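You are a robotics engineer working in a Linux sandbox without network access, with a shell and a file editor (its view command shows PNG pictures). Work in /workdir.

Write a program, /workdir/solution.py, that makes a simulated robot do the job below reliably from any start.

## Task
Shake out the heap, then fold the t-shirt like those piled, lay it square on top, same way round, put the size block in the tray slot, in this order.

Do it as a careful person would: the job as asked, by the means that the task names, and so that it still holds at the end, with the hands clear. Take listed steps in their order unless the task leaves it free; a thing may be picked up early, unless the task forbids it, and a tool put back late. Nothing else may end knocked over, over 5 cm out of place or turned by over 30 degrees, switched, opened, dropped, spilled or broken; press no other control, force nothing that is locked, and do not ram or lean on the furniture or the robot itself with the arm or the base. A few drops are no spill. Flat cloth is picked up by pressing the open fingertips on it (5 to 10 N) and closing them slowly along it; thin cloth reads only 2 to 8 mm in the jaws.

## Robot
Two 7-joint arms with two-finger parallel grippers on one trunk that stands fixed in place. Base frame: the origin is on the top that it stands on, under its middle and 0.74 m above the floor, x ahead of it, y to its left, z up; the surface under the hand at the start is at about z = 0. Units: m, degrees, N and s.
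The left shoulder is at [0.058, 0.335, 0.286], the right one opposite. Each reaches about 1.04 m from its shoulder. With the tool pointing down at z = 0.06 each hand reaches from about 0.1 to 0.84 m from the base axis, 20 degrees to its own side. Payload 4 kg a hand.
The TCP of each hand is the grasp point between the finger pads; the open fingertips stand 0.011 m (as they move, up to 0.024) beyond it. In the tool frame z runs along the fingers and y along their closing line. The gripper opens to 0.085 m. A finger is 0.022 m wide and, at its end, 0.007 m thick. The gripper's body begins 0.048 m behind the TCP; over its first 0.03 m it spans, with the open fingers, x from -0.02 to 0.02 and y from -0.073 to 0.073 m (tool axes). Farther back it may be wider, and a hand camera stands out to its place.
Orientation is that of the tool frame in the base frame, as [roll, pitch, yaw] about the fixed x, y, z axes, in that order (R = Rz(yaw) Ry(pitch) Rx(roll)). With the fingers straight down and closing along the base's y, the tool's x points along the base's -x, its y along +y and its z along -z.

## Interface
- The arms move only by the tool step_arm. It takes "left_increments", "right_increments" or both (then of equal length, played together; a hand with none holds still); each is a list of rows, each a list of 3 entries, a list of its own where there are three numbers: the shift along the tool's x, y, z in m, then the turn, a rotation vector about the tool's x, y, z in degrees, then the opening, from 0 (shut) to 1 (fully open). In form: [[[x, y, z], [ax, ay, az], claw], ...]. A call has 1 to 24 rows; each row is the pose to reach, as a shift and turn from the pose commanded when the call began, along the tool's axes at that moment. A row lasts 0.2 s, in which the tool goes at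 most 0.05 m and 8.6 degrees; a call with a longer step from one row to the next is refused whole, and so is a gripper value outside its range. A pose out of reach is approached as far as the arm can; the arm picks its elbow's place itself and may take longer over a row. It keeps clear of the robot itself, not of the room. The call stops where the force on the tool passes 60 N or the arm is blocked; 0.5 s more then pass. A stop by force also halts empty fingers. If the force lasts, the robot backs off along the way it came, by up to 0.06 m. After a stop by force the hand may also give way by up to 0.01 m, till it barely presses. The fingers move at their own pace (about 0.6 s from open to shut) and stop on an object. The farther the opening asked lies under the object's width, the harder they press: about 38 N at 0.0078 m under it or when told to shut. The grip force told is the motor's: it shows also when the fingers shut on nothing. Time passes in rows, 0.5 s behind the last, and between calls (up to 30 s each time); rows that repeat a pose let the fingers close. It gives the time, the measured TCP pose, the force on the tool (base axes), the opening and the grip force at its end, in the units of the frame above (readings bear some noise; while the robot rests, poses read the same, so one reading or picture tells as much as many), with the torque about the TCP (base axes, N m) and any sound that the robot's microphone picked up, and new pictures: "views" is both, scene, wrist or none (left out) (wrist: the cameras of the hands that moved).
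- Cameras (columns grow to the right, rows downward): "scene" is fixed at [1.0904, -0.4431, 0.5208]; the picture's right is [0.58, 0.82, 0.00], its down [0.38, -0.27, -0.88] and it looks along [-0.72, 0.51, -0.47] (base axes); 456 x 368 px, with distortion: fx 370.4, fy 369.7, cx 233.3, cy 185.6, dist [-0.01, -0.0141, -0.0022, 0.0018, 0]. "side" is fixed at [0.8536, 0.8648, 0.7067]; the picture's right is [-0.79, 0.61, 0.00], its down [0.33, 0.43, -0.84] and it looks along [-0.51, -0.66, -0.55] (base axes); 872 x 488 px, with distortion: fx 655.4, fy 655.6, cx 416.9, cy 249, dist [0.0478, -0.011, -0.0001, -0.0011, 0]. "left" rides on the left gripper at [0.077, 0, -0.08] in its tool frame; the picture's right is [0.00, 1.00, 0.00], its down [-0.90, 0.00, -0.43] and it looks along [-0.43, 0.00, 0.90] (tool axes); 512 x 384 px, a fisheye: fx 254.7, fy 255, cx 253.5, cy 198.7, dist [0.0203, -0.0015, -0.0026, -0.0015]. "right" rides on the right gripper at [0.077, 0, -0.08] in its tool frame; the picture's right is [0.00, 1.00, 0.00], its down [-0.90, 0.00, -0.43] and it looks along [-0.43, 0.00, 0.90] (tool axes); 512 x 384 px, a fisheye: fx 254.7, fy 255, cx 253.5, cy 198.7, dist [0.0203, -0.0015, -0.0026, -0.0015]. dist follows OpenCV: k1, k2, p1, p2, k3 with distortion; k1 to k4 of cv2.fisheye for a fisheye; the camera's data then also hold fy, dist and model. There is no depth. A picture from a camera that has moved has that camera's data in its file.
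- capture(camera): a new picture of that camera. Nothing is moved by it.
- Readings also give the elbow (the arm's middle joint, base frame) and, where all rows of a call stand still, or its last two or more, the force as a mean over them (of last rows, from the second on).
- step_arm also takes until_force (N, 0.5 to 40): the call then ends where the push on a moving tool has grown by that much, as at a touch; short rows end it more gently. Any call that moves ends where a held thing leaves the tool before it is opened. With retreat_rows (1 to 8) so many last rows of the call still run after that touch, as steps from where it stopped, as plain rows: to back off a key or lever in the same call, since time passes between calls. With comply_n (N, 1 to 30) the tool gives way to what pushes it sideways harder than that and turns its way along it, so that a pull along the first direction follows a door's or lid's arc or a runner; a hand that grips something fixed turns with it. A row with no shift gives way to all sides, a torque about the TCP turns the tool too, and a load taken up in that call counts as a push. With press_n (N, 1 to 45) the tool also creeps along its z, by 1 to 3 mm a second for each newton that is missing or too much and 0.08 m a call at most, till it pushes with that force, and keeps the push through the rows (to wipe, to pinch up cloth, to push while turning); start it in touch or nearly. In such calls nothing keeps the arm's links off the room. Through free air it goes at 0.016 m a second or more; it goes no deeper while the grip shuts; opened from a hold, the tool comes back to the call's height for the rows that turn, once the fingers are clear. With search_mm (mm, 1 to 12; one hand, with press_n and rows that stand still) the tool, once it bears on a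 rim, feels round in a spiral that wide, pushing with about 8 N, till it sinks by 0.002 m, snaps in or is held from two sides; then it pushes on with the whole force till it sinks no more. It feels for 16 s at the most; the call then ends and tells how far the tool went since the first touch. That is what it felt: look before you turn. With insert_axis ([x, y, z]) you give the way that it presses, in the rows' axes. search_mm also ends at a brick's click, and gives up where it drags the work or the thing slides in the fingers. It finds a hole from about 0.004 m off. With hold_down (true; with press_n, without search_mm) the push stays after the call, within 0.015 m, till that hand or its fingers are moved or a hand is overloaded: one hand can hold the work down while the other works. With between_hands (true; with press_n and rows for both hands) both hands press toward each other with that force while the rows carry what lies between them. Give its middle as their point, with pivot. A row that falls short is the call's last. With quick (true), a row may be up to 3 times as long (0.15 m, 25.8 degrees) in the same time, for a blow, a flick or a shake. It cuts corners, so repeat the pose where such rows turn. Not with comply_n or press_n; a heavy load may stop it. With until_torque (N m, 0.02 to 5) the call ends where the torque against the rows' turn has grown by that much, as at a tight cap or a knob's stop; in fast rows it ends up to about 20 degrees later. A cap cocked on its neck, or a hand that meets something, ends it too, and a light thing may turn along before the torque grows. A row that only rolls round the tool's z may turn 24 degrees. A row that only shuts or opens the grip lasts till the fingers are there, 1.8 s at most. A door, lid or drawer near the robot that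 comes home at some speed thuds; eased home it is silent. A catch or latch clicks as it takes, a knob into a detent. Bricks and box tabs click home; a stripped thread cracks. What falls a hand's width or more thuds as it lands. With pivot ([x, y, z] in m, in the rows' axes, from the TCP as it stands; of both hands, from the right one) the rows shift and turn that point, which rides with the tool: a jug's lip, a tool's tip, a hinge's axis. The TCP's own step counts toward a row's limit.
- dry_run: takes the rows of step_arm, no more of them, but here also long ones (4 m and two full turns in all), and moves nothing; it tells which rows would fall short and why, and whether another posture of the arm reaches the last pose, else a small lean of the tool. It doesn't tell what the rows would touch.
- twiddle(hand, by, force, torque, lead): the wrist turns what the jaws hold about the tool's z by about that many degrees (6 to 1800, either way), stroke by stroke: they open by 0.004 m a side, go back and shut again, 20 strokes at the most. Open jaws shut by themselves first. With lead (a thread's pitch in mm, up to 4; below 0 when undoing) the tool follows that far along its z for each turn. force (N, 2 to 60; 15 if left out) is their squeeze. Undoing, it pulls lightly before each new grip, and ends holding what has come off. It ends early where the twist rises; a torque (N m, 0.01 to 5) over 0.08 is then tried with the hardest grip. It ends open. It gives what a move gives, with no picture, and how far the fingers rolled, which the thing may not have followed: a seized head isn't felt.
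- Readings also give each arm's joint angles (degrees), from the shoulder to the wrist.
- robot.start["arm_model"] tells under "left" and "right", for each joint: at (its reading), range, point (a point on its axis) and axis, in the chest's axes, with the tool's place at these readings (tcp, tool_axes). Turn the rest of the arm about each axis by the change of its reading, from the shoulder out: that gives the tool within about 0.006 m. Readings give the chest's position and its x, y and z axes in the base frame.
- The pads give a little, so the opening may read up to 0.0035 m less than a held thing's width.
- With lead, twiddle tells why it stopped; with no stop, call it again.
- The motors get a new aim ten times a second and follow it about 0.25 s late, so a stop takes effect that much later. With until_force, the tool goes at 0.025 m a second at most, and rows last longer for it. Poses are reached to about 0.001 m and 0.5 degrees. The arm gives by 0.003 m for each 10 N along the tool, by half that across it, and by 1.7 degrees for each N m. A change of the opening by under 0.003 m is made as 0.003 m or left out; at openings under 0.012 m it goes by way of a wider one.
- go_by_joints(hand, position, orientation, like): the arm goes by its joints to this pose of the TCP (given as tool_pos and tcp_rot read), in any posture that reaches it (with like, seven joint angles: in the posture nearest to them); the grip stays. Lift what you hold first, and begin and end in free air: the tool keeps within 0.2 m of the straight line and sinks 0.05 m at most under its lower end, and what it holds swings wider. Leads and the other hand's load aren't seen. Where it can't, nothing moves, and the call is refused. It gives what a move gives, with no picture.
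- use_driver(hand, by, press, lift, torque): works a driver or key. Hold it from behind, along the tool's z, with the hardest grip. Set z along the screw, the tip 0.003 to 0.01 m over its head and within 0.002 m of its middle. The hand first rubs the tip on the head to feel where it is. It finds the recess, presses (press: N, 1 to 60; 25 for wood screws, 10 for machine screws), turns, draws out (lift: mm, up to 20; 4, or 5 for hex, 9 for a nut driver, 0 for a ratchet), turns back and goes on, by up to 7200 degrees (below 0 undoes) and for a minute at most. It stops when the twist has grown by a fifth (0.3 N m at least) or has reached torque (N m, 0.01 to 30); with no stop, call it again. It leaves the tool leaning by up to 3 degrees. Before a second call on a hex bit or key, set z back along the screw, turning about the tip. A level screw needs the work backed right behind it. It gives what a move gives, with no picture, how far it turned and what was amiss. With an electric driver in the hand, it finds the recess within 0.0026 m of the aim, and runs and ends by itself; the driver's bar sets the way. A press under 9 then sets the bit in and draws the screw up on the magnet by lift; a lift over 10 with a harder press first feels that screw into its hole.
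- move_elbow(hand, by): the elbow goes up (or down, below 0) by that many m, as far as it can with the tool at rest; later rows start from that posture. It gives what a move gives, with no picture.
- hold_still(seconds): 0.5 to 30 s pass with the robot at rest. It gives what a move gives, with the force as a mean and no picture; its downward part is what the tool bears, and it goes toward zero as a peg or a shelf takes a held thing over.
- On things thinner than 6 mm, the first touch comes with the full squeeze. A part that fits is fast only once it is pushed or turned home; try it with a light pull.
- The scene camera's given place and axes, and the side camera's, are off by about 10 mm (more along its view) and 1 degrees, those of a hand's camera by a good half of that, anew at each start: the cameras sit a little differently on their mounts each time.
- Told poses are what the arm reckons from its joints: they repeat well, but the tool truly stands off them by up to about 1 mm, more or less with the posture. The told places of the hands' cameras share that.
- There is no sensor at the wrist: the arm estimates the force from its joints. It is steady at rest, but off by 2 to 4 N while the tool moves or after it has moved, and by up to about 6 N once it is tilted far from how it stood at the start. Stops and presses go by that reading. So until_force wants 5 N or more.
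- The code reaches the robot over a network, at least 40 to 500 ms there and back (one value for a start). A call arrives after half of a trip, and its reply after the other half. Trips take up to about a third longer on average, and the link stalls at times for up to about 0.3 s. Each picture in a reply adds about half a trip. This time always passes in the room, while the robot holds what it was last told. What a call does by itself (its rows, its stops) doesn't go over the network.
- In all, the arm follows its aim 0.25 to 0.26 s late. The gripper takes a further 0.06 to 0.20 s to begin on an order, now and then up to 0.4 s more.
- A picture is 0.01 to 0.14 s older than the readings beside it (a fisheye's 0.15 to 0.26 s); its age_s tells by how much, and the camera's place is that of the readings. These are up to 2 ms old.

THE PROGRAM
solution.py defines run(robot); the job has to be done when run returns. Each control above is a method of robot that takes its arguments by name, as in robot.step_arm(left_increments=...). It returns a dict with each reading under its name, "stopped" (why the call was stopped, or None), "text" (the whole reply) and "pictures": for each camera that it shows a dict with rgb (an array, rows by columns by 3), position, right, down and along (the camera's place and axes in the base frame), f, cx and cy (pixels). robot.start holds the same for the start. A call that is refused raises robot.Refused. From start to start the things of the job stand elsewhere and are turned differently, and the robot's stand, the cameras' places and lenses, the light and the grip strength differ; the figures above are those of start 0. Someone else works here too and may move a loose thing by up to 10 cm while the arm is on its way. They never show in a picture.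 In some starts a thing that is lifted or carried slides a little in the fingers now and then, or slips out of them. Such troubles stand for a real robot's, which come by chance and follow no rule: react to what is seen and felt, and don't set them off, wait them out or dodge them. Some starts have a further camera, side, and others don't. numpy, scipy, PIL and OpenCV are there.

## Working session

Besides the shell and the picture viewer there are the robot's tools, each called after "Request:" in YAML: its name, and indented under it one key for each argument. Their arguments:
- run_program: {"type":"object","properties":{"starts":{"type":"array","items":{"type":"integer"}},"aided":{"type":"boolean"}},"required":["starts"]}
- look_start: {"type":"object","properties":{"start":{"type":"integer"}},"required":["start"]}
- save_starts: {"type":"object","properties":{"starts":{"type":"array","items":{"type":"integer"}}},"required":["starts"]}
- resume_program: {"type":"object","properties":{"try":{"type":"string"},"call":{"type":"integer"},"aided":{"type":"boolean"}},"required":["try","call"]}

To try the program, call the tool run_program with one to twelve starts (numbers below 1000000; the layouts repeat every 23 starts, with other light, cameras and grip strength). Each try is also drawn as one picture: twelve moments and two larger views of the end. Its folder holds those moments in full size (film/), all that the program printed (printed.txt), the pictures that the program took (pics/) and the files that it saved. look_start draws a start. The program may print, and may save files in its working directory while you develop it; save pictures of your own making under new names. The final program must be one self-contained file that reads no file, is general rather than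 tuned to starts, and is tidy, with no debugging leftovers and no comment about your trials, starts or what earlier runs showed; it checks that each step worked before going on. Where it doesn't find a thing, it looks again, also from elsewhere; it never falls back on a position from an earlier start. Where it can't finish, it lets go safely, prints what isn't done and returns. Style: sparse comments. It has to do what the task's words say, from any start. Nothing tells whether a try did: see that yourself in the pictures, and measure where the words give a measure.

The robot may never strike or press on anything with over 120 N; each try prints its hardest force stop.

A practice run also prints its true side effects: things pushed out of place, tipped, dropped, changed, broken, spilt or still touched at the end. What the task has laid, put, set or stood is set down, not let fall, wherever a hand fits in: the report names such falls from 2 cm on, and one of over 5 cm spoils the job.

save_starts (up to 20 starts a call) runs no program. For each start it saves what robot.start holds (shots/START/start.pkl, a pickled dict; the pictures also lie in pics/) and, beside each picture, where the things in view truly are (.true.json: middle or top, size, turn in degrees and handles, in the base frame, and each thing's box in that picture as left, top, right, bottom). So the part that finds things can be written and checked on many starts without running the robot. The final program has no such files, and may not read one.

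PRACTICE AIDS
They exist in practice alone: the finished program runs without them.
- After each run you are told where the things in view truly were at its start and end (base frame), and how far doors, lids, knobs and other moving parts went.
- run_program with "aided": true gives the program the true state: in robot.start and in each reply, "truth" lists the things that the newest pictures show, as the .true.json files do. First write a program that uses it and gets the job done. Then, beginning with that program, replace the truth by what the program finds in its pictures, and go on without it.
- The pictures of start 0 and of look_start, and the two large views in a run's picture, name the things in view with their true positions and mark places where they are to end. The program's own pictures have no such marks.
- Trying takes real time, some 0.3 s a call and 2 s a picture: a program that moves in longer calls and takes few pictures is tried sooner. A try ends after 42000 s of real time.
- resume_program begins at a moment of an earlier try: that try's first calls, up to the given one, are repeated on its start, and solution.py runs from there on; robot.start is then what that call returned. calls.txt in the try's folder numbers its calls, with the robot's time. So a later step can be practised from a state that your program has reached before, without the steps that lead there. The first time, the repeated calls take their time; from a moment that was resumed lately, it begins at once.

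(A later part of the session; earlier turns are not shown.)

View /workdir/out/v.png

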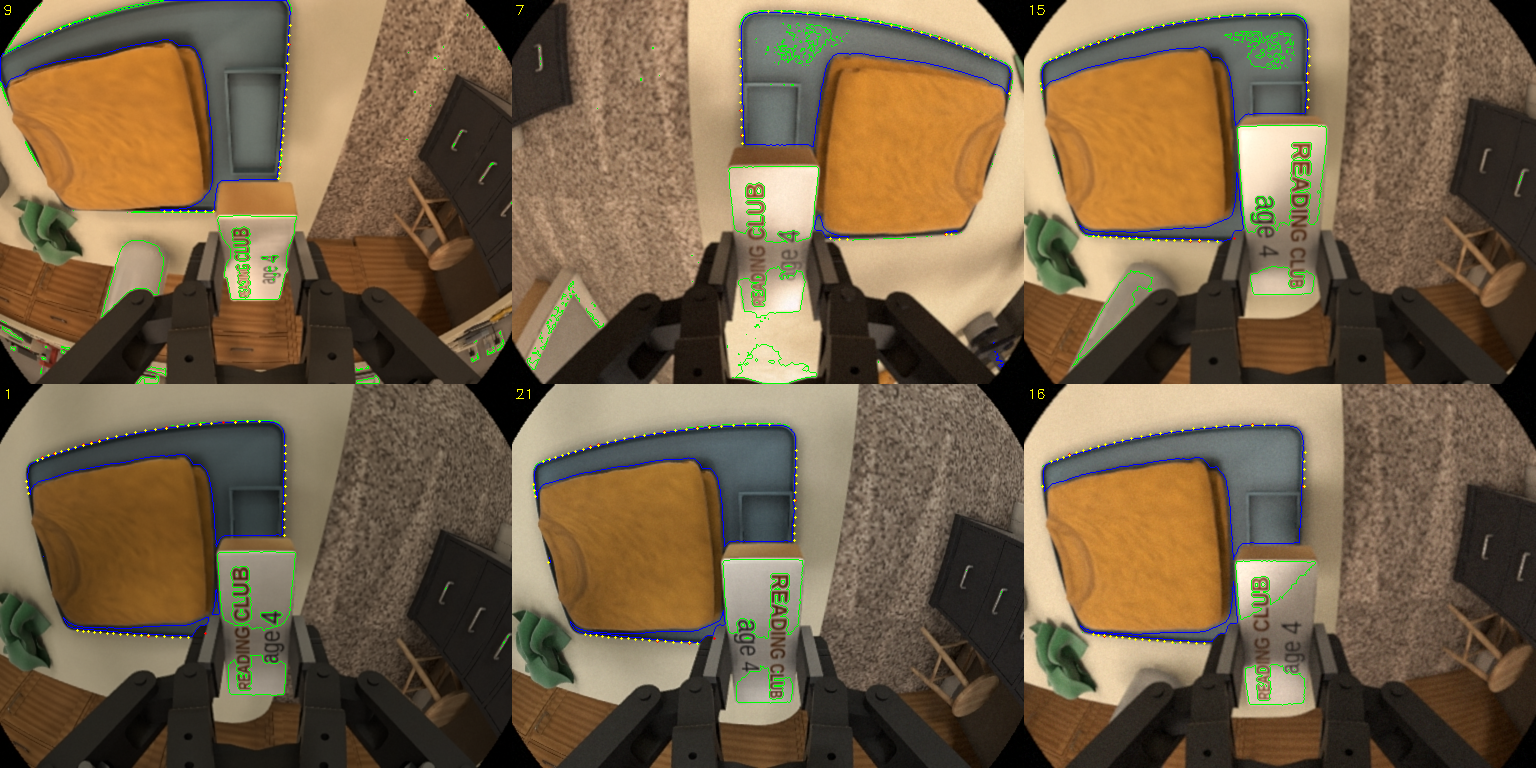

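```bash
cd /workdir; ls; ls src dev runs; wc -l src/*.py; cat mk.sh; cat src/a_base.py src/b_view.py
```

```text
dev
mk.sh
out
pics
runs
shots
solution.py
src
start0
dev:
e1.py
e2.py
e3.py
fake.py
grid.py
lib0.py
lib1.py
lib2.py
mont.py
p1.py
p2.py
p3.py
p4.py
src.py
summ.py
summ2.py
t1.py
util.py
v10.py
v11.py
v5.py
v6.py
v7.py
v8.py
v9.py

runs:
003_start0
004_start0
004_start12
004_start13
004_start23
005_start0
005_start1
005_start12
005_start13
005_start15
005_start17
005_start2
005_start22
005_start6
005_start7
005_start8
005_start9
006_start1
007_start8
008_start6
008_start9
009_start1
009_start12
009_start13
009_start15
009_start16
009_start19
009_start20
009_start21
009_start22
009_start6
009_start7
009_start9

src:
a_base.py
b_view.py
c_find.py
d_arms.py
e_cell.py
h_block.py
x1.py
z_dev.py
  123 src/a_base.py
   65 src/b_view.py
  124 src/c_find.py
  234 src/d_arms.py
   87 src/e_cell.py
  123 src/h_block.py
   18 src/x1.py
   42 src/z_dev.py
  816 total
#!/bin/bash
cd /workdir; cat src/[a-i]_*.py src/z_dev.py src/$1.py > solution.py
"""Shake out a t-shirt, fold it, lay it on its pile and put the size block in the tray's slot."""
from collections import namedtuple

import cv2
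import numpy as np
from scipy import ndimage
from scipy.optimize import least_squares
from scipy.spatial.transform import Rotation

HANDS = ("left", "right")
OTHER = {"left": "right", "right": "left"}
SIDE = {"left": 1, "right": -1}
SHOULDER = {"left": np.array([0.06, 0.33]), "right": np.array([0.06, -0.33])}
SHOULDER_Z, UPPER_ARM, FOREARM, HAND = 0.286, 0.4208, 0.3143, 0.3335
TIP = 0.024  # shut fingertips beyond the TCP
MAST = np.array([0.0, 0.0])

TRAY_HALF, TRAY_Z = np.array([0.1625, 0.125]), 0.014
SLOT_OFFSET, SLOT_Z = 0.134, 0.004
PILE_Z = 0.046
BLOCK = np.array([0.09, 0.034, 0.022])

# Half the shirt's outline, from the back of the neck: (towards the collar, to the side).
HALF_OUTLINE = np.array([
    (0.0, 0.0), (0.003, 0.03), (0.014, 0.051), (0.002, 0.065), (-0.029, 0.141), (-0.056, 0.2),
    (-0.096, 0.255), (-0.175, 0.197), (-0.165, 0.157), (-0.42, 0.155), (-0.42, 0.0)])
LENGTH, HALF_WIDTH = 0.42, 0.155


class Trouble(Exception):
    """A step did not work."""


# ---------------------------------------------------------------- plane geometry

def norm(v):
    return np.linalg.norm(v, axis=-1)


def unit(v):
    return np.asarray(v, float) / (norm(v) + 1e-12)


def heading(v):
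    return np.degrees(np.arctan2(v[1], v[0]))


def ray(angle):
    return np.array([np.cos(np.radians(angle)), np.sin(np.radians(angle))])


def nearest(angle, to, period=360.0):
    return angle + period * np.round((to - angle) / period)


class Frame(namedtuple("Frame", "origin angle")):
    """A place and a direction on the table."""

    def world(self, points):
        return self.origin + np.asarray(points, float) @ np.array([ray(self.angle), ray(self.angle + 90)])

    def local(self, points):
        return (points - self.origin) @ np.array([ray(self.angle), ray(self.angle + 90)]).T

    def moved(self, along=0.0, across=0.0, turn=0.0):
        return Frame(self.world((along, across)), self.angle + turn)


def box_around(points):
    """The smallest rectangle: its frame, along the long side, and its size."""
    centre, size, angle = cv2.minAreaRect(np.float32(points * 1000))
    if size[0] < size[1]:
        size, angle = size[::-1], angle + 90
    return Frame(np.array(centre) / 1000, angle), np.array(size) / 1000


def box_distance(local, half, radius=0.0):
    d = np.abs(local) - half + radius
    return norm(np.maximum(d, 0)) + np.minimum(d.max(-1), 0) - radius


def resample(line, step):
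    s = np.r_[0, np.cumsum(norm(np.diff(line, axis=0)))]
    t = np.linspace(0, s[-1], int(s[-1] / step) + 2)
    return np.stack([np.interp(t, s, c) for c in line.T], -1)


class Grid:
    """A square map around a place on the table."""

    def __init__(self, centre, half, step):
        self.corner, self.step = np.asarray(centre) - half, step
        t = np.arange(0, 2 * half, step)
        self.xy = self.corner + np.stack(np.meshgrid(t, t, indexing="ij"), -1)

    def sample(self, image, points, outside=0.0):
        index = np.moveaxis((points - self.corner) / self.step, -1, 0)
        return ndimage.map_coordinates(image, index, order=1, cval=outside)

    def depth(self, mask):
        """Signed distance to the mask's edge, positive inside."""
        return (ndimage.distance_transform_edt(mask) - ndimage.distance_transform_edt(~mask)
                - np.where(mask, 0.5, -0.5)) * self.step

    def opened(self, mask, radius):
        return cv2.morphologyEx(np.uint8(mask), cv2.MORPH_OPEN, self._disc(radius)) > 0

    def closed(self, mask, radius):
        return cv2.morphologyEx(np.uint8(mask), cv2.MORPH_CLOSE, self._disc(radius)) > 0

    def _disc(self, radius):
        return cv2.getStructuringElement(cv2.MORPH_ELLIPSE, (2 * max(1, round(radius / self.step)) + 1,) * 2)

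    def blobs(self, mask, least):
        """Connected parts of at least this area, the largest first."""
        _, labels, stats, _ = cv2.connectedComponentsWithStats(np.uint8(mask), connectivity=4)
        areas = stats[1:, cv2.CC_STAT_AREA] * self.step ** 2
        return [labels == i + 1 for i in np.argsort(-areas) if areas[i] >= least]

    def hull(self, mask):
        out = np.zeros(mask.shape, np.uint8)
        return cv2.fillConvexPoly(out, cv2.convexHull(cv2.findNonZero(np.uint8(mask))), 1) > 0


# ---------------------------------------------------------------- pictures

class View:
    """A hand camera's picture, with its colours taken relative to the table's."""

    def __init__(self, picture, mount=np.zeros(6)):
        self.picture, self.mount = picture, mount
        rgb = cv2.GaussianBlur(picture["rgb"].astype(np.float32), (0, 0), 0.7) + 3
        level = np.log(rgb[..., 1])
        rough = cv2.blur(np.abs(level - cv2.GaussianBlur(level, (0, 0), 3)), (7, 7))
        red, green, blue = np.moveaxis(rgb, -1, 0)
        plain = (rough < 0.02) & (green > 70) & (green > 0.8 * red) & (blue > 0.55 * red) & (blue < 0.96 * green)
        self.rgb = rgb / (np.median(rgb[plain], axis=0) if plain.sum() > 500 else np.float32([200, 185, 145]))
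        self.rough = rough

    def pose(self, mount=None):
        mount = self.mount if mount is None else mount
        axes = np.array([self.picture[k] for k in ("right", "down", "along")]).T
        return self.picture["position"] + axes @ mount[:3], axes @ Rotation.from_rotvec(mount[3:]).as_matrix()

    def _bend(self, t):
        k = self.picture["dist"]
        return 1 + k[0] * t ** 2 + k[1] * t ** 4 + k[2] * t ** 6 + k[3] * t ** 8

    def pixels(self, xy, z):
        p = self.picture
        position, axes = self.pose()
        v = (np.concatenate([xy, np.full(xy.shape[:-1] + (1,), z)], -1) - position) @ axes
        r = norm(v[..., :2]) + 1e-9
        t = np.arctan2(r, v[..., 2])
        uv = v[..., :2] * (t * self._bend(t) / r)[..., None] * (p["f"], p["fy"]) + (p["cx"], p["cy"])
        rows, columns = self.rgb.shape[:2]
        return uv, (t < 1.05) & (uv > 2).all(-1) & (uv < (columns - 3, rows - 3)).all(-1)

    def places(self, uv, z, mount=None):
        p = self.picture
        d = (uv - (p["cx"], p["cy"])) / (p["f"], p["fy"])
        t = r = norm(d) + 1e-9
        for _ in range(4):
            t = r / self._bend(t)
        position, axes = self.pose(mount)
        rays = np.c_[d * (np.sin(t) / r)[:, None], np.cos(t)] @ axes.T
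        return position[:2] + rays[:, :2] * ((z - position[2]) / rays[:, 2:])

    def plan(self, grid, z, image=None):
        """The picture as seen from above at height z; zero where it shows nothing."""
        uv, seen = self.pixels(grid.xy, z)
        out = cv2.remap(np.float32(self.rgb if image is None else image), np.float32(uv), None, cv2.INTER_LINEAR)
        out[~seen] = 0
        return out

    def colour(self, kind):
        red, green, blue = np.moveaxis(self.rgb, -1, 0)
        if kind == "cloth":
            return (blue < 0.6 * red) & (green < 0.85 * red) & (red > 0.2)
        if kind == "tray":
            return (blue > 1.3 * red) & (blue > green) & (green > 1.05 * red) & (blue > 0.13) & (red < 0.8)
        if kind == "label":
            return (blue > 1.055 * green) & (blue > 0.8) & (red > 0.68 * blue)
        return (np.abs(np.log(blue / red)) < 0.12) & (np.abs(np.log(green / red)) < 0.07) & (green > 0.5) & (self.rough < 0.035)

    def mask(self, kind, grid, z):
        return self.plan(grid, z, self.colour(kind)) > 0.5
```

```bash
cd /workdir; cat src/c_find.py
```

```text
# ---------------------------------------------------------------- finding things

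ROOM = Grid((0.45, 0.1), 1.0, 0.005)


def map_table(views):
    """How far each place of ROOM is inside the table's edge, and where the table is bare."""
    bare = np.zeros(ROOM.xy.shape[:2], bool)
    for view in views:
        for blob in ROOM.blobs(ROOM.opened(view.mask("table", ROOM, 0.0), 0.01), 0.03):
            bare |= blob
    wide = ROOM.blobs(ROOM.opened(bare, 0.065), 0.2)
    if not wide:
        return None
    frame, size = box_around(ROOM.xy[wide[0]])
    inside = -box_distance(frame.local(ROOM.xy), size / 2)
    return inside, bare & (inside > 0)


def rough_tray(views):
    """The tray's frame, and whether all of it shows."""
    blue, cloth = (np.any([view.mask(kind, ROOM, TRAY_Z) for view in views], axis=0) for kind in ("tray", "cloth"))
    blue = ROOM.opened(blue, 0.005)
    trays = [blob & blue for blob in ROOM.blobs(ROOM.closed(blue | cloth, 0.01), 0.02)]
    trays = [tray for tray in trays if tray.sum() * ROOM.step ** 2 > 0.008 and (ROOM.hull(tray) & cloth).sum() > 400]
    if not trays:
        return None, False
    frame, size = box_around(ROOM.xy[max(trays, key=np.sum)])
    return frame, np.abs(size - 2 * TRAY_HALF).max() < 0.03


def rim_pixels(view, tray, search):
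    """Pixels on the tray's outline, looked for this far to each side of where it should be."""
    steps = np.linspace(-search, search, 41)
    found = []
    for side in range(4):
        out, half = TRAY_HALF[side % 2], TRAY_HALF[1 - side % 2] - 0.025
        across = np.stack(np.meshgrid(out + steps, np.linspace(-half, half, 25)), -1)
        uv, seen = view.pixels(tray.moved(turn=90 * side).world(across), TRAY_Z)
        red, blue = (cv2.remap(np.float32(image), np.float32(uv), None, cv2.INTER_LINEAR)
                     for image in (view.rgb[..., 0], view.colour("tray")))
        table = cv2.remap(np.float32(view.rgb[..., 2] > 0.45), np.float32(uv), None, cv2.INTER_LINEAR)
        rise = ndimage.gaussian_filter1d(red, 1.5, order=1)
        for i, k in enumerate(rise.argmax(1)):
            if seen[i].all() and 3 < k < 37 and blue[i, :k].max() > 0.9 and blue[i, k + 3:].max() < 0.5 and table[i, k + 3] > 0.9:
                weights = np.maximum(rise[i] - 0.6 * rise[i, k], 0)
                found.append(weights @ uv[i] / weights.sum())
    return np.reshape(found, (-1, 2))


def fit_tray(views, tray, calibrate=False):
    """The tray's place from its outline; from several views also how the camera sits on its mount."""
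    mount = views[0].mount
    slack = np.r_[[0.004] * 3, [0.008] * 3] if calibrate else np.full(6, 1e-5)
    for search in (0.022, 0.012, 0.008):
        rims = [(view, rim_pixels(view, tray, search)) for view in views]
        if sum(len(uv) for _, uv in rims) < 30:
            return None

        def misses(x):
            frame, trial = tray.moved(x[0], x[1], 100 * x[2]), mount + x[5:] * slack
            gaps = [np.minimum(*(box_distance(frame.local(view.places(uv, z, trial)), TRAY_HALF + x[3:5])
                                 for z in (0.002, TRAY_Z))) for view, uv in rims]
            return np.r_[np.concatenate(gaps) / 0.001, x[3:5] / 0.001, x[5:] * 1.5]

        x = least_squares(misses, np.zeros(11), loss="soft_l1", x_scale=[0.003] * 5 + [1] * 6).x
        tray = tray.moved(x[0], x[1], 100 * x[2])
        for view in views:
            view.mount = mount + x[5:] * slack
    return tray if np.median(np.abs(misses(x))) < 1.5 else None


def collar_strength(view, neck, z):
    """How much darker than its surroundings the seam of a front neckline is, below this neck."""
    grid = Grid(neck.origin, 0.14, 0.001)
    level = np.log(view.plan(grid, z)[..., 0] + 0.02)
    line = cv2.GaussianBlur(level, (0, 0), 4) - cv2.GaussianBlur(level, (0, 0), 1.5)
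    t = np.radians(np.linspace(-55, 55, 40))
    return max(np.percentile(grid.sample(line, neck.world(np.c_[bottom + 0.06 * (1 - np.cos(t)), side + 0.06 * np.sin(t)])), 30)
               for bottom in np.arange(-0.075, -0.038, 0.001) for side in np.arange(-0.012, 0.013, 0.002))


def stack_outline(view, tray, z):
    """The points of the cloth that lies on the tray."""
    grid = Grid(tray.origin, 0.3, 0.0015)
    on_tray = box_distance(tray.local(grid.xy), TRAY_HALF) < 0
    for blob in grid.blobs(grid.opened(view.mask("cloth", grid, z), 0.003), 0.02):
        if (blob & on_tray).sum() * grid.step ** 2 > 0.02:
            return grid.xy[blob]
    return None


def find_pile(view, tray):
    """The pile's middle, pointing to its collar, and its size."""
    points = stack_outline(view, tray, PILE_Z - 0.004)
    if points is None:
        return None
    pile, size = box_around(points)
    ends = [pile, pile.moved(turn=180)]
    return max(ends, key=lambda end: collar_strength(view, end.moved(size[0] / 2 - 0.012), PILE_Z)), size


def find_block(view, around, reach, z=BLOCK[2]):
    grid = Grid(around, reach, max(0.0007, reach / 300))
    label = grid.opened(grid.closed(view.mask("label", grid, z), 0.005), 0.003)
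    for blob in grid.blobs(label, 0.0018):
        frame, size = box_around(grid.xy[blob])
        if (np.abs(size - BLOCK[:2]).max() < 0.009 and blob.sum() * grid.step ** 2 > 0.75 * size.prod()
                and min(norm(frame.origin - foot) for foot in SHOULDER.values()) > 0.09):
            return frame
    return None


def find_cloth(view, table, tray, around, z=0.006):
    """The map and the mask of the shirt where it lies on the table."""
    grid = Grid(around, 0.55, 0.002)
    inside = ROOM.sample(table, grid.xy, -1)
    cloth = view.mask("cloth", grid, z) & (box_distance(tray.local(grid.xy), TRAY_HALF) > 0)
    for blob in grid.blobs(grid.opened(cloth, 0.003), 0.008):
        if np.mean(inside[blob] > 0) > 0.7:
            return grid, ndimage.binary_fill_holes(blob)
    return None
```

```bash
cd /workdir; cat src/d_arms.py
```

```text
# ---------------------------------------------------------------- the arms
# A hand's pose is (x, y, z of the shut fingertips, yaw, lean x, lean y, opening); the lean is
# the angle from straight down, in the direction that the fingers point. Pairs are (left, right).

# The hand as balls (x, y, z in the tool's axes from the fingertips, radius): fingers, knuckles,
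# palm, camera, the bar above the camera, wrist.
HAND_BALLS = np.array([
    (0, 0, -0.045, 0.028), (0, 0.04, -0.095, 0.026), (0, -0.04, -0.095, 0.026), (0, 0, -0.14, 0.044),
    (0.078, 0, -0.12, 0.024), (0.058, 0.03, -0.178, 0.022), (0.058, -0.03, -0.178, 0.022),
    (0, 0, -0.2, 0.046), (0, 0, -0.265, 0.048), (0, 0, -HAND, 0.058)])
RADII = np.r_[HAND_BALLS[:, 3], [0.05] * 3, [0.06] * 5]
# The robot's fixed parts as (frame, half size, height).
FIXED = [(Frame(np.array([-0.02, 0.0]), 0), np.array([0.078, 0.033]), 0.105),
         (Frame(np.array([-0.03, 0.0]), 0), np.array([0.04, 0.02]), 1.0),
         *((Frame(foot, 0), np.array([0.045, 0.045]), 0.33) for foot in SHOULDER.values())]
MARGIN = 0.012


def tool_axes(pose):
    flat = np.reshape(pose, (-1, pose.shape[-1]))
    tilt = Rotation.from_rotvec(np.c_[flat[:, 5], -flat[:, 4], 0 * flat[:, 0]], degrees=True)
    spin = Rotation.from_rotvec(flat[:, 3:4] * (0, 0, 1), degrees=True)
    return ((tilt * spin).as_matrix() * (-1, 1, -1)).reshape(pose.shape[:-1] + (3, 3))


def easy_yaw(hand, xy):
    """The yaw at which the last joint stands in the middle of its range."""
    return heading(np.moveaxis(xy - SHOULDER[hand], -1, 0)) - 180


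def arm_model(hand, pose):
    """The arm's balls with its elbow up, and by how much the pose lies beyond its joints' reach."""
    axes = tool_axes(pose)
    balls = pose[..., None, :3] + HAND_BALLS[:, :3] @ np.swapaxes(axes, -1, -2)
    shoulder, wrist = np.r_[SHOULDER[hand], SHOULDER_Z], balls[..., -1, :]
    span = norm(wrist - shoulder)[..., None]
    line = (wrist - shoulder) / span
    up = (0, 0, 1) - line * line[..., 2:]
    along = np.minimum((UPPER_ARM ** 2 - FOREARM ** 2 + span ** 2) / (2 * span), UPPER_ARM)
    elbow = shoulder + along * line + np.sqrt(UPPER_ARM ** 2 - along ** 2) * up / norm(up)[..., None]
    links = [wrist + t * (elbow - wrist) for t in (0.25, 0.5, 0.75, 1)] + [elbow + t * (shoulder - elbow) for t in (0.25, 0.5, 0.75, 1)]
    bend = np.sum((wrist - elbow) * axes[..., 2], -1) / FOREARM
    beyond = np.stack([span[..., 0] - 0.715, 0.265 - span[..., 0], 0.17 - norm(wrist[..., :2] - SHOULDER[hand]),
                       (-0.3 - bend) / 4], -1)
    return np.concatenate([balls, np.stack(links, -2)], -2), np.maximum(beyond, 0)


def strains(pair, boxes):
    """All that is wrong with a pair of poses, in metres."""
    (left, far_left), (right, far_right) = (arm_model(hand, pair[..., i, :]) for i, hand in enumerate(HANDS))
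    squares = np.sum(left ** 2, -1)[..., None] + np.sum(right ** 2, -1)[..., None, :] - 2 * left @ np.swapaxes(right, -1, -2)
    overlap = RADII[:, None] + RADII + MARGIN - np.sqrt(np.maximum(squares, 0))
    hands = np.concatenate([arm[..., :len(HAND_BALLS), :] for arm in (left, right)], -2)
    gaps = [hands[..., 2]] + [norm(np.maximum(np.stack([box_distance(frame.local(hands[..., :2]), half), hands[..., 2] - top], -1), 0))
                              for frame, half, top in boxes]
    touch = np.tile(HAND_BALLS[:, 3], 2) + 0.006 - np.min(gaps, axis=0)
    return np.concatenate([far_left, far_right, norm(np.maximum(overlap, 0)), np.maximum(touch, 0)], -1)


def relax(pairs, boxes, moving=(1, 1), level=0.0):
    """Lean the hands from these poses just as far as reach and clearance ask; also gives what that costs.

    Where level is 1 the fingers' closing line is kept level.
    """
    wish, pairs = pairs[..., 4:6].copy(), pairs.copy()
    closing = np.stack([-np.sin(np.radians(pairs[..., 3])), np.cos(np.radians(pairs[..., 3]))], -1)
    level = np.asarray(level, float)[..., None]

    def misses(p):
        lean = p[..., 4:6] - wish
        return np.concatenate([lean.reshape(lean.shape[:-2] + (4,)) / 15, np.sum(lean * closing, -1) * level,
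                               strains(p, boxes) / 0.002], -1)

    nudges = np.zeros((5,) + (1,) * (pairs.ndim - 2) + pairs.shape[-2:])
    for k in range(4):
        nudges[k + 1, ..., k // 2, 4 + k % 2] = 0.2 * moving[k // 2]
    for limit in (15, 15, 15, 10, 8, 5, 3, 2, 1):
        r = misses(pairs + nudges)
        if np.abs(r[0]).max() < 1e-6:
            break
        slope = np.moveaxis((r[1:] - r[0]) / 0.2, 0, -2)
        change = -np.linalg.solve(slope @ np.swapaxes(slope, -1, -2) + 0.002 * np.eye(4), slope @ r[0][..., None])[..., 0]
        change *= np.minimum(1, limit / (norm(change)[..., None] + 1e-9))
        pairs[..., 4:6] += change.reshape(wish.shape)
    return pairs, np.sum(misses(pairs) ** 2, -1)


def at(xy=(None, None), z=None, yaw=None, claw=None, lean=(None, None)):
    """A waypoint. What is left out stays as it is; the lean is then the least that will do."""
    return np.array([*xy, z, yaw, *lean, claw], float)


class Arms:
    def __init__(self, robot):
        self.robot, self.state = robot, robot.start
        self.claw = {hand: min(1.0, self.width(hand) / 0.085) * (self.width(hand) > 0.02) for hand in HANDS}
        self.boxes = list(FIXED)

    def width(self, hand):
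        return self.state[hand + "_gripper_width"]

    def holds(self, hand):
        return self.claw[hand] == 0 and self.width(hand) > 0.001

    def axes(self, hand):
        return Rotation.from_euler("xyz", self.state[hand + "_tcp_rot"], degrees=True).as_matrix()

    def pose(self, hand):
        axes = self.axes(hand)
        tip = self.state[hand + "_tool_pos"] + TIP * axes[:, 2]
        lean = unit(axes[:2, 2]) * np.degrees(np.arccos(np.clip(-axes[2, 2], -1, 1)))
        yaw = heading(Rotation.from_rotvec([lean[1], -lean[0], 0], degrees=True).inv().apply(-axes[:, 0]))
        wrist = tip[:2] - HAND * axes[:2, 2]
        yaw = nearest(yaw, easy_yaw(hand, wrist) - SIDE[hand] * self.state[hand + "_joint angles"][6])
        return np.r_[tip, yaw, lean, self.claw[hand]]

    def pair(self):
        return np.array([self.pose(hand) for hand in HANDS])

    def play(self, rows, hands, **options):
        for first in range(0, len(rows), 24):
            call = {}
            for hand in hands:
                path, axes = rows[first:first + 24, HANDS.index(hand)], self.axes(hand)
                goals = tool_axes(path)
                shifts = (path[:, :3] - TIP * goals[..., 2] - self.state[hand + "_tool_pos"]) @ axes
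                turns = Rotation.from_matrix(axes.T @ goals).as_rotvec(degrees=True)
                call[hand + "_increments"] = [[s.tolist(), t.tolist(), float(np.clip(c, 0, 1))] for s, t, c in zip(shifts, turns, path[:, 6])]
                self.claw[hand] = path[-1, 6]
            self.state = self.robot.step_arm(**call, **options)
            if self.state["stopped"]:
                return False
        return True

    def route(self, ways, pace):
        """Rows through the waypoints; pace 1 is the most that a plain row may do."""
        moving = [hand in ways for hand in HANDS]
        corners = [self.pair()]
        for k in range(max(map(len, ways.values()))):
            goal = np.array([ways[hand][k] if k < len(ways.get(hand, ())) else at() for hand in HANDS])
            shifted = ~np.isnan(goal[:, :3]).all(1)
            goal[shifted, 4:6] = np.nan_to_num(goal[shifted, 4:6])
            corners.append(np.where(np.isnan(goal), corners[-1], goal))
            if shifted.any():
                corners[-1] = relax(corners[-1], self.boxes, shifted)[0]
        corners = np.array(corners)
        t = np.linspace(0, 1, 9)[:, None, None]
        legs = corners[:-1, None] + t * np.diff(corners, axis=0)[:, None]
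        legs[:, 1:-1] = relax(legs[:, 1:-1], self.boxes, moving)[0]
        rows = []
        for leg in legs:
            step = np.diff(leg, axis=0)
            turn = 1.06 * norm(step[..., 3:6])
            effort = np.maximum((norm(step[..., :3]) + TIP * np.radians(norm(step[..., 4:6]))) / 0.048, turn / 8.3).max(1) / pace
            done = np.r_[0, np.cumsum(effort + 1e-6)]
            marks = np.linspace(0, done[-1], int(np.ceil(done[-1])) + 1)[1:]
            rows.append(np.stack([np.interp(marks, done, column) for column in leg.reshape(9, -1).T], -1))
        return np.concatenate(rows).reshape(-1, 2, 7)

    def move(self, pace=1.0, until_force=None, **ways):
        """Move the named hands through their waypoints together; says whether nothing stopped them."""
        ways = {hand: np.atleast_2d(way) for hand, way in ways.items()}
        options = {"until_force": until_force} if until_force else {"quick": True} if pace > 1 else {}
        return self.play(self.route(ways, pace), list(ways), **options)

    def unwind(self, hand, xy, z):
        """Go there by the joints, into the posture with the elbow up and the camera outwards."""
        pair = self.pair()
        i = HANDS.index(hand)
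        pair[i] = at(xy, z, -180, 1, (0, 0))
        pose = relax(pair, self.boxes, np.eye(2)[i])[0][i]
        axes, balls = tool_axes(pose), arm_model(hand, pose)[0]
        wrist, elbow = balls[len(HAND_BALLS) - 1], balls[len(HAND_BALLS) + 3]
        outwards = easy_yaw(hand, wrist[:2]) + 180
        slopes = [np.degrees(np.arctan2(link[:2] @ ray(outwards), link[2]))
                  for link in (elbow - np.r_[SHOULDER[hand], SHOULDER_Z], wrist - elbow, axes[:, 2])]
        like = [-SIDE[hand] * outwards, slopes[0], 0, slopes[1] - slopes[0], 0, (slopes[2] - slopes[1]) % 360, SIDE[hand] * outwards]
        try:
            self.state = self.robot.go_by_joints(hand=hand, position=(pose[:3] - TIP * axes[:, 2]).tolist(), like=np.array(like).tolist(),
                                                 orientation=Rotation.from_matrix(axes).as_euler("xyz", degrees=True).tolist())
        except self.robot.Refused:
            self.move(2, **{hand: pose})

    def pinch(self, poses, thickness=0.004, opening=0.5):
        """Press the open fingertips on the cloth and close them along it; gives the hands that hold it."""
        ways = {}
        for hand, pose in poses.items():
            pose = np.r_[pose[:6], opening]
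            start = back_off(pose, (thickness + 0.004) / -tool_axes(pose)[2, 2] + 0.011 * np.tan(np.radians(norm(pose[4:6]))))
            near = back_off(start, 0.03)
            ways[hand] = [at(near[:2], 0.12, near[3], opening, near[4:6]), near, start]
        self.move(2.3, **{hand: way[0] for hand, way in ways.items()})
        self.move(**{hand: way[1:] for hand, way in ways.items()})
        rows = np.tile(self.pair(), (7, 1, 1))
        rows[:, :, 6] = opening * np.array([1, 1, 0.75, 0.5, 0.25, 0, 0])[:, None]
        self.play(rows, list(poses), press_n=7)
        return [hand for hand in poses if self.holds(hand)]

    def choose(self, stages, closing=None, level=(1,), yaws=None):
        """The best poses at the first of some stages, and what they cost.

        A stage gives each hand that takes part its (x, y, z, turn since the first stage).
        closing gives the direction in which a hand's fingers had best close.
        """
        hands = list(stages[0])
        options = []
        for hand in HANDS:
            if hand not in hands:
                options.append([(self.pose(hand)[3], 0.0)])
                continue
            ease = np.array([easy_yaw(hand, stage[hand][:2]) - stage[hand][3] for stage in stages])
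            wanted = closing[hand] - 90 if closing else 0.0
            tried = np.arange(-540, 90, yaws or 22.5) + wanted % (yaws or 22.5)
            twist = np.abs(tried[:, None] - ease).max(1)
            cost = (twist / 100) ** 2 + np.maximum(twist - 150, 0) + 3 * bool(closing) * np.sin(np.radians(tried - wanted)) ** 2
            options.append([(tried[k], cost[k]) for k in np.argsort(cost)[:9]])
        combos = np.array([(left, right) for left in options[0] for right in options[1]])
        pairs = np.tile(self.pair(), (len(combos), len(stages), 1, 1))
        for hand in hands:
            i = HANDS.index(hand)
            pairs[:, :, i, :4] = [stage[hand] for stage in stages]
            pairs[:, :, i, 3] += combos[:, i, :1]
            pairs[:, :, i, 4:6] = 0
        flat = np.r_[level, np.zeros(len(stages) - len(level))]
        pairs, cost = relax(pairs, self.boxes, [hand in hands for hand in HANDS], flat)
        cost = cost[:, 0] + cost[:, 1:].sum(1) * 0.3 + combos[..., 1].sum(1)
        return {hand: pairs[cost.argmin(), 0, HANDS.index(hand)] for hand in hands}, cost.min()


def back_off(pose, distance):
    """The pose drawn back along the fingers."""
    return np.r_[pose[:3] - distance * tool_axes(pose)[:, 2], pose[3:]]
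```

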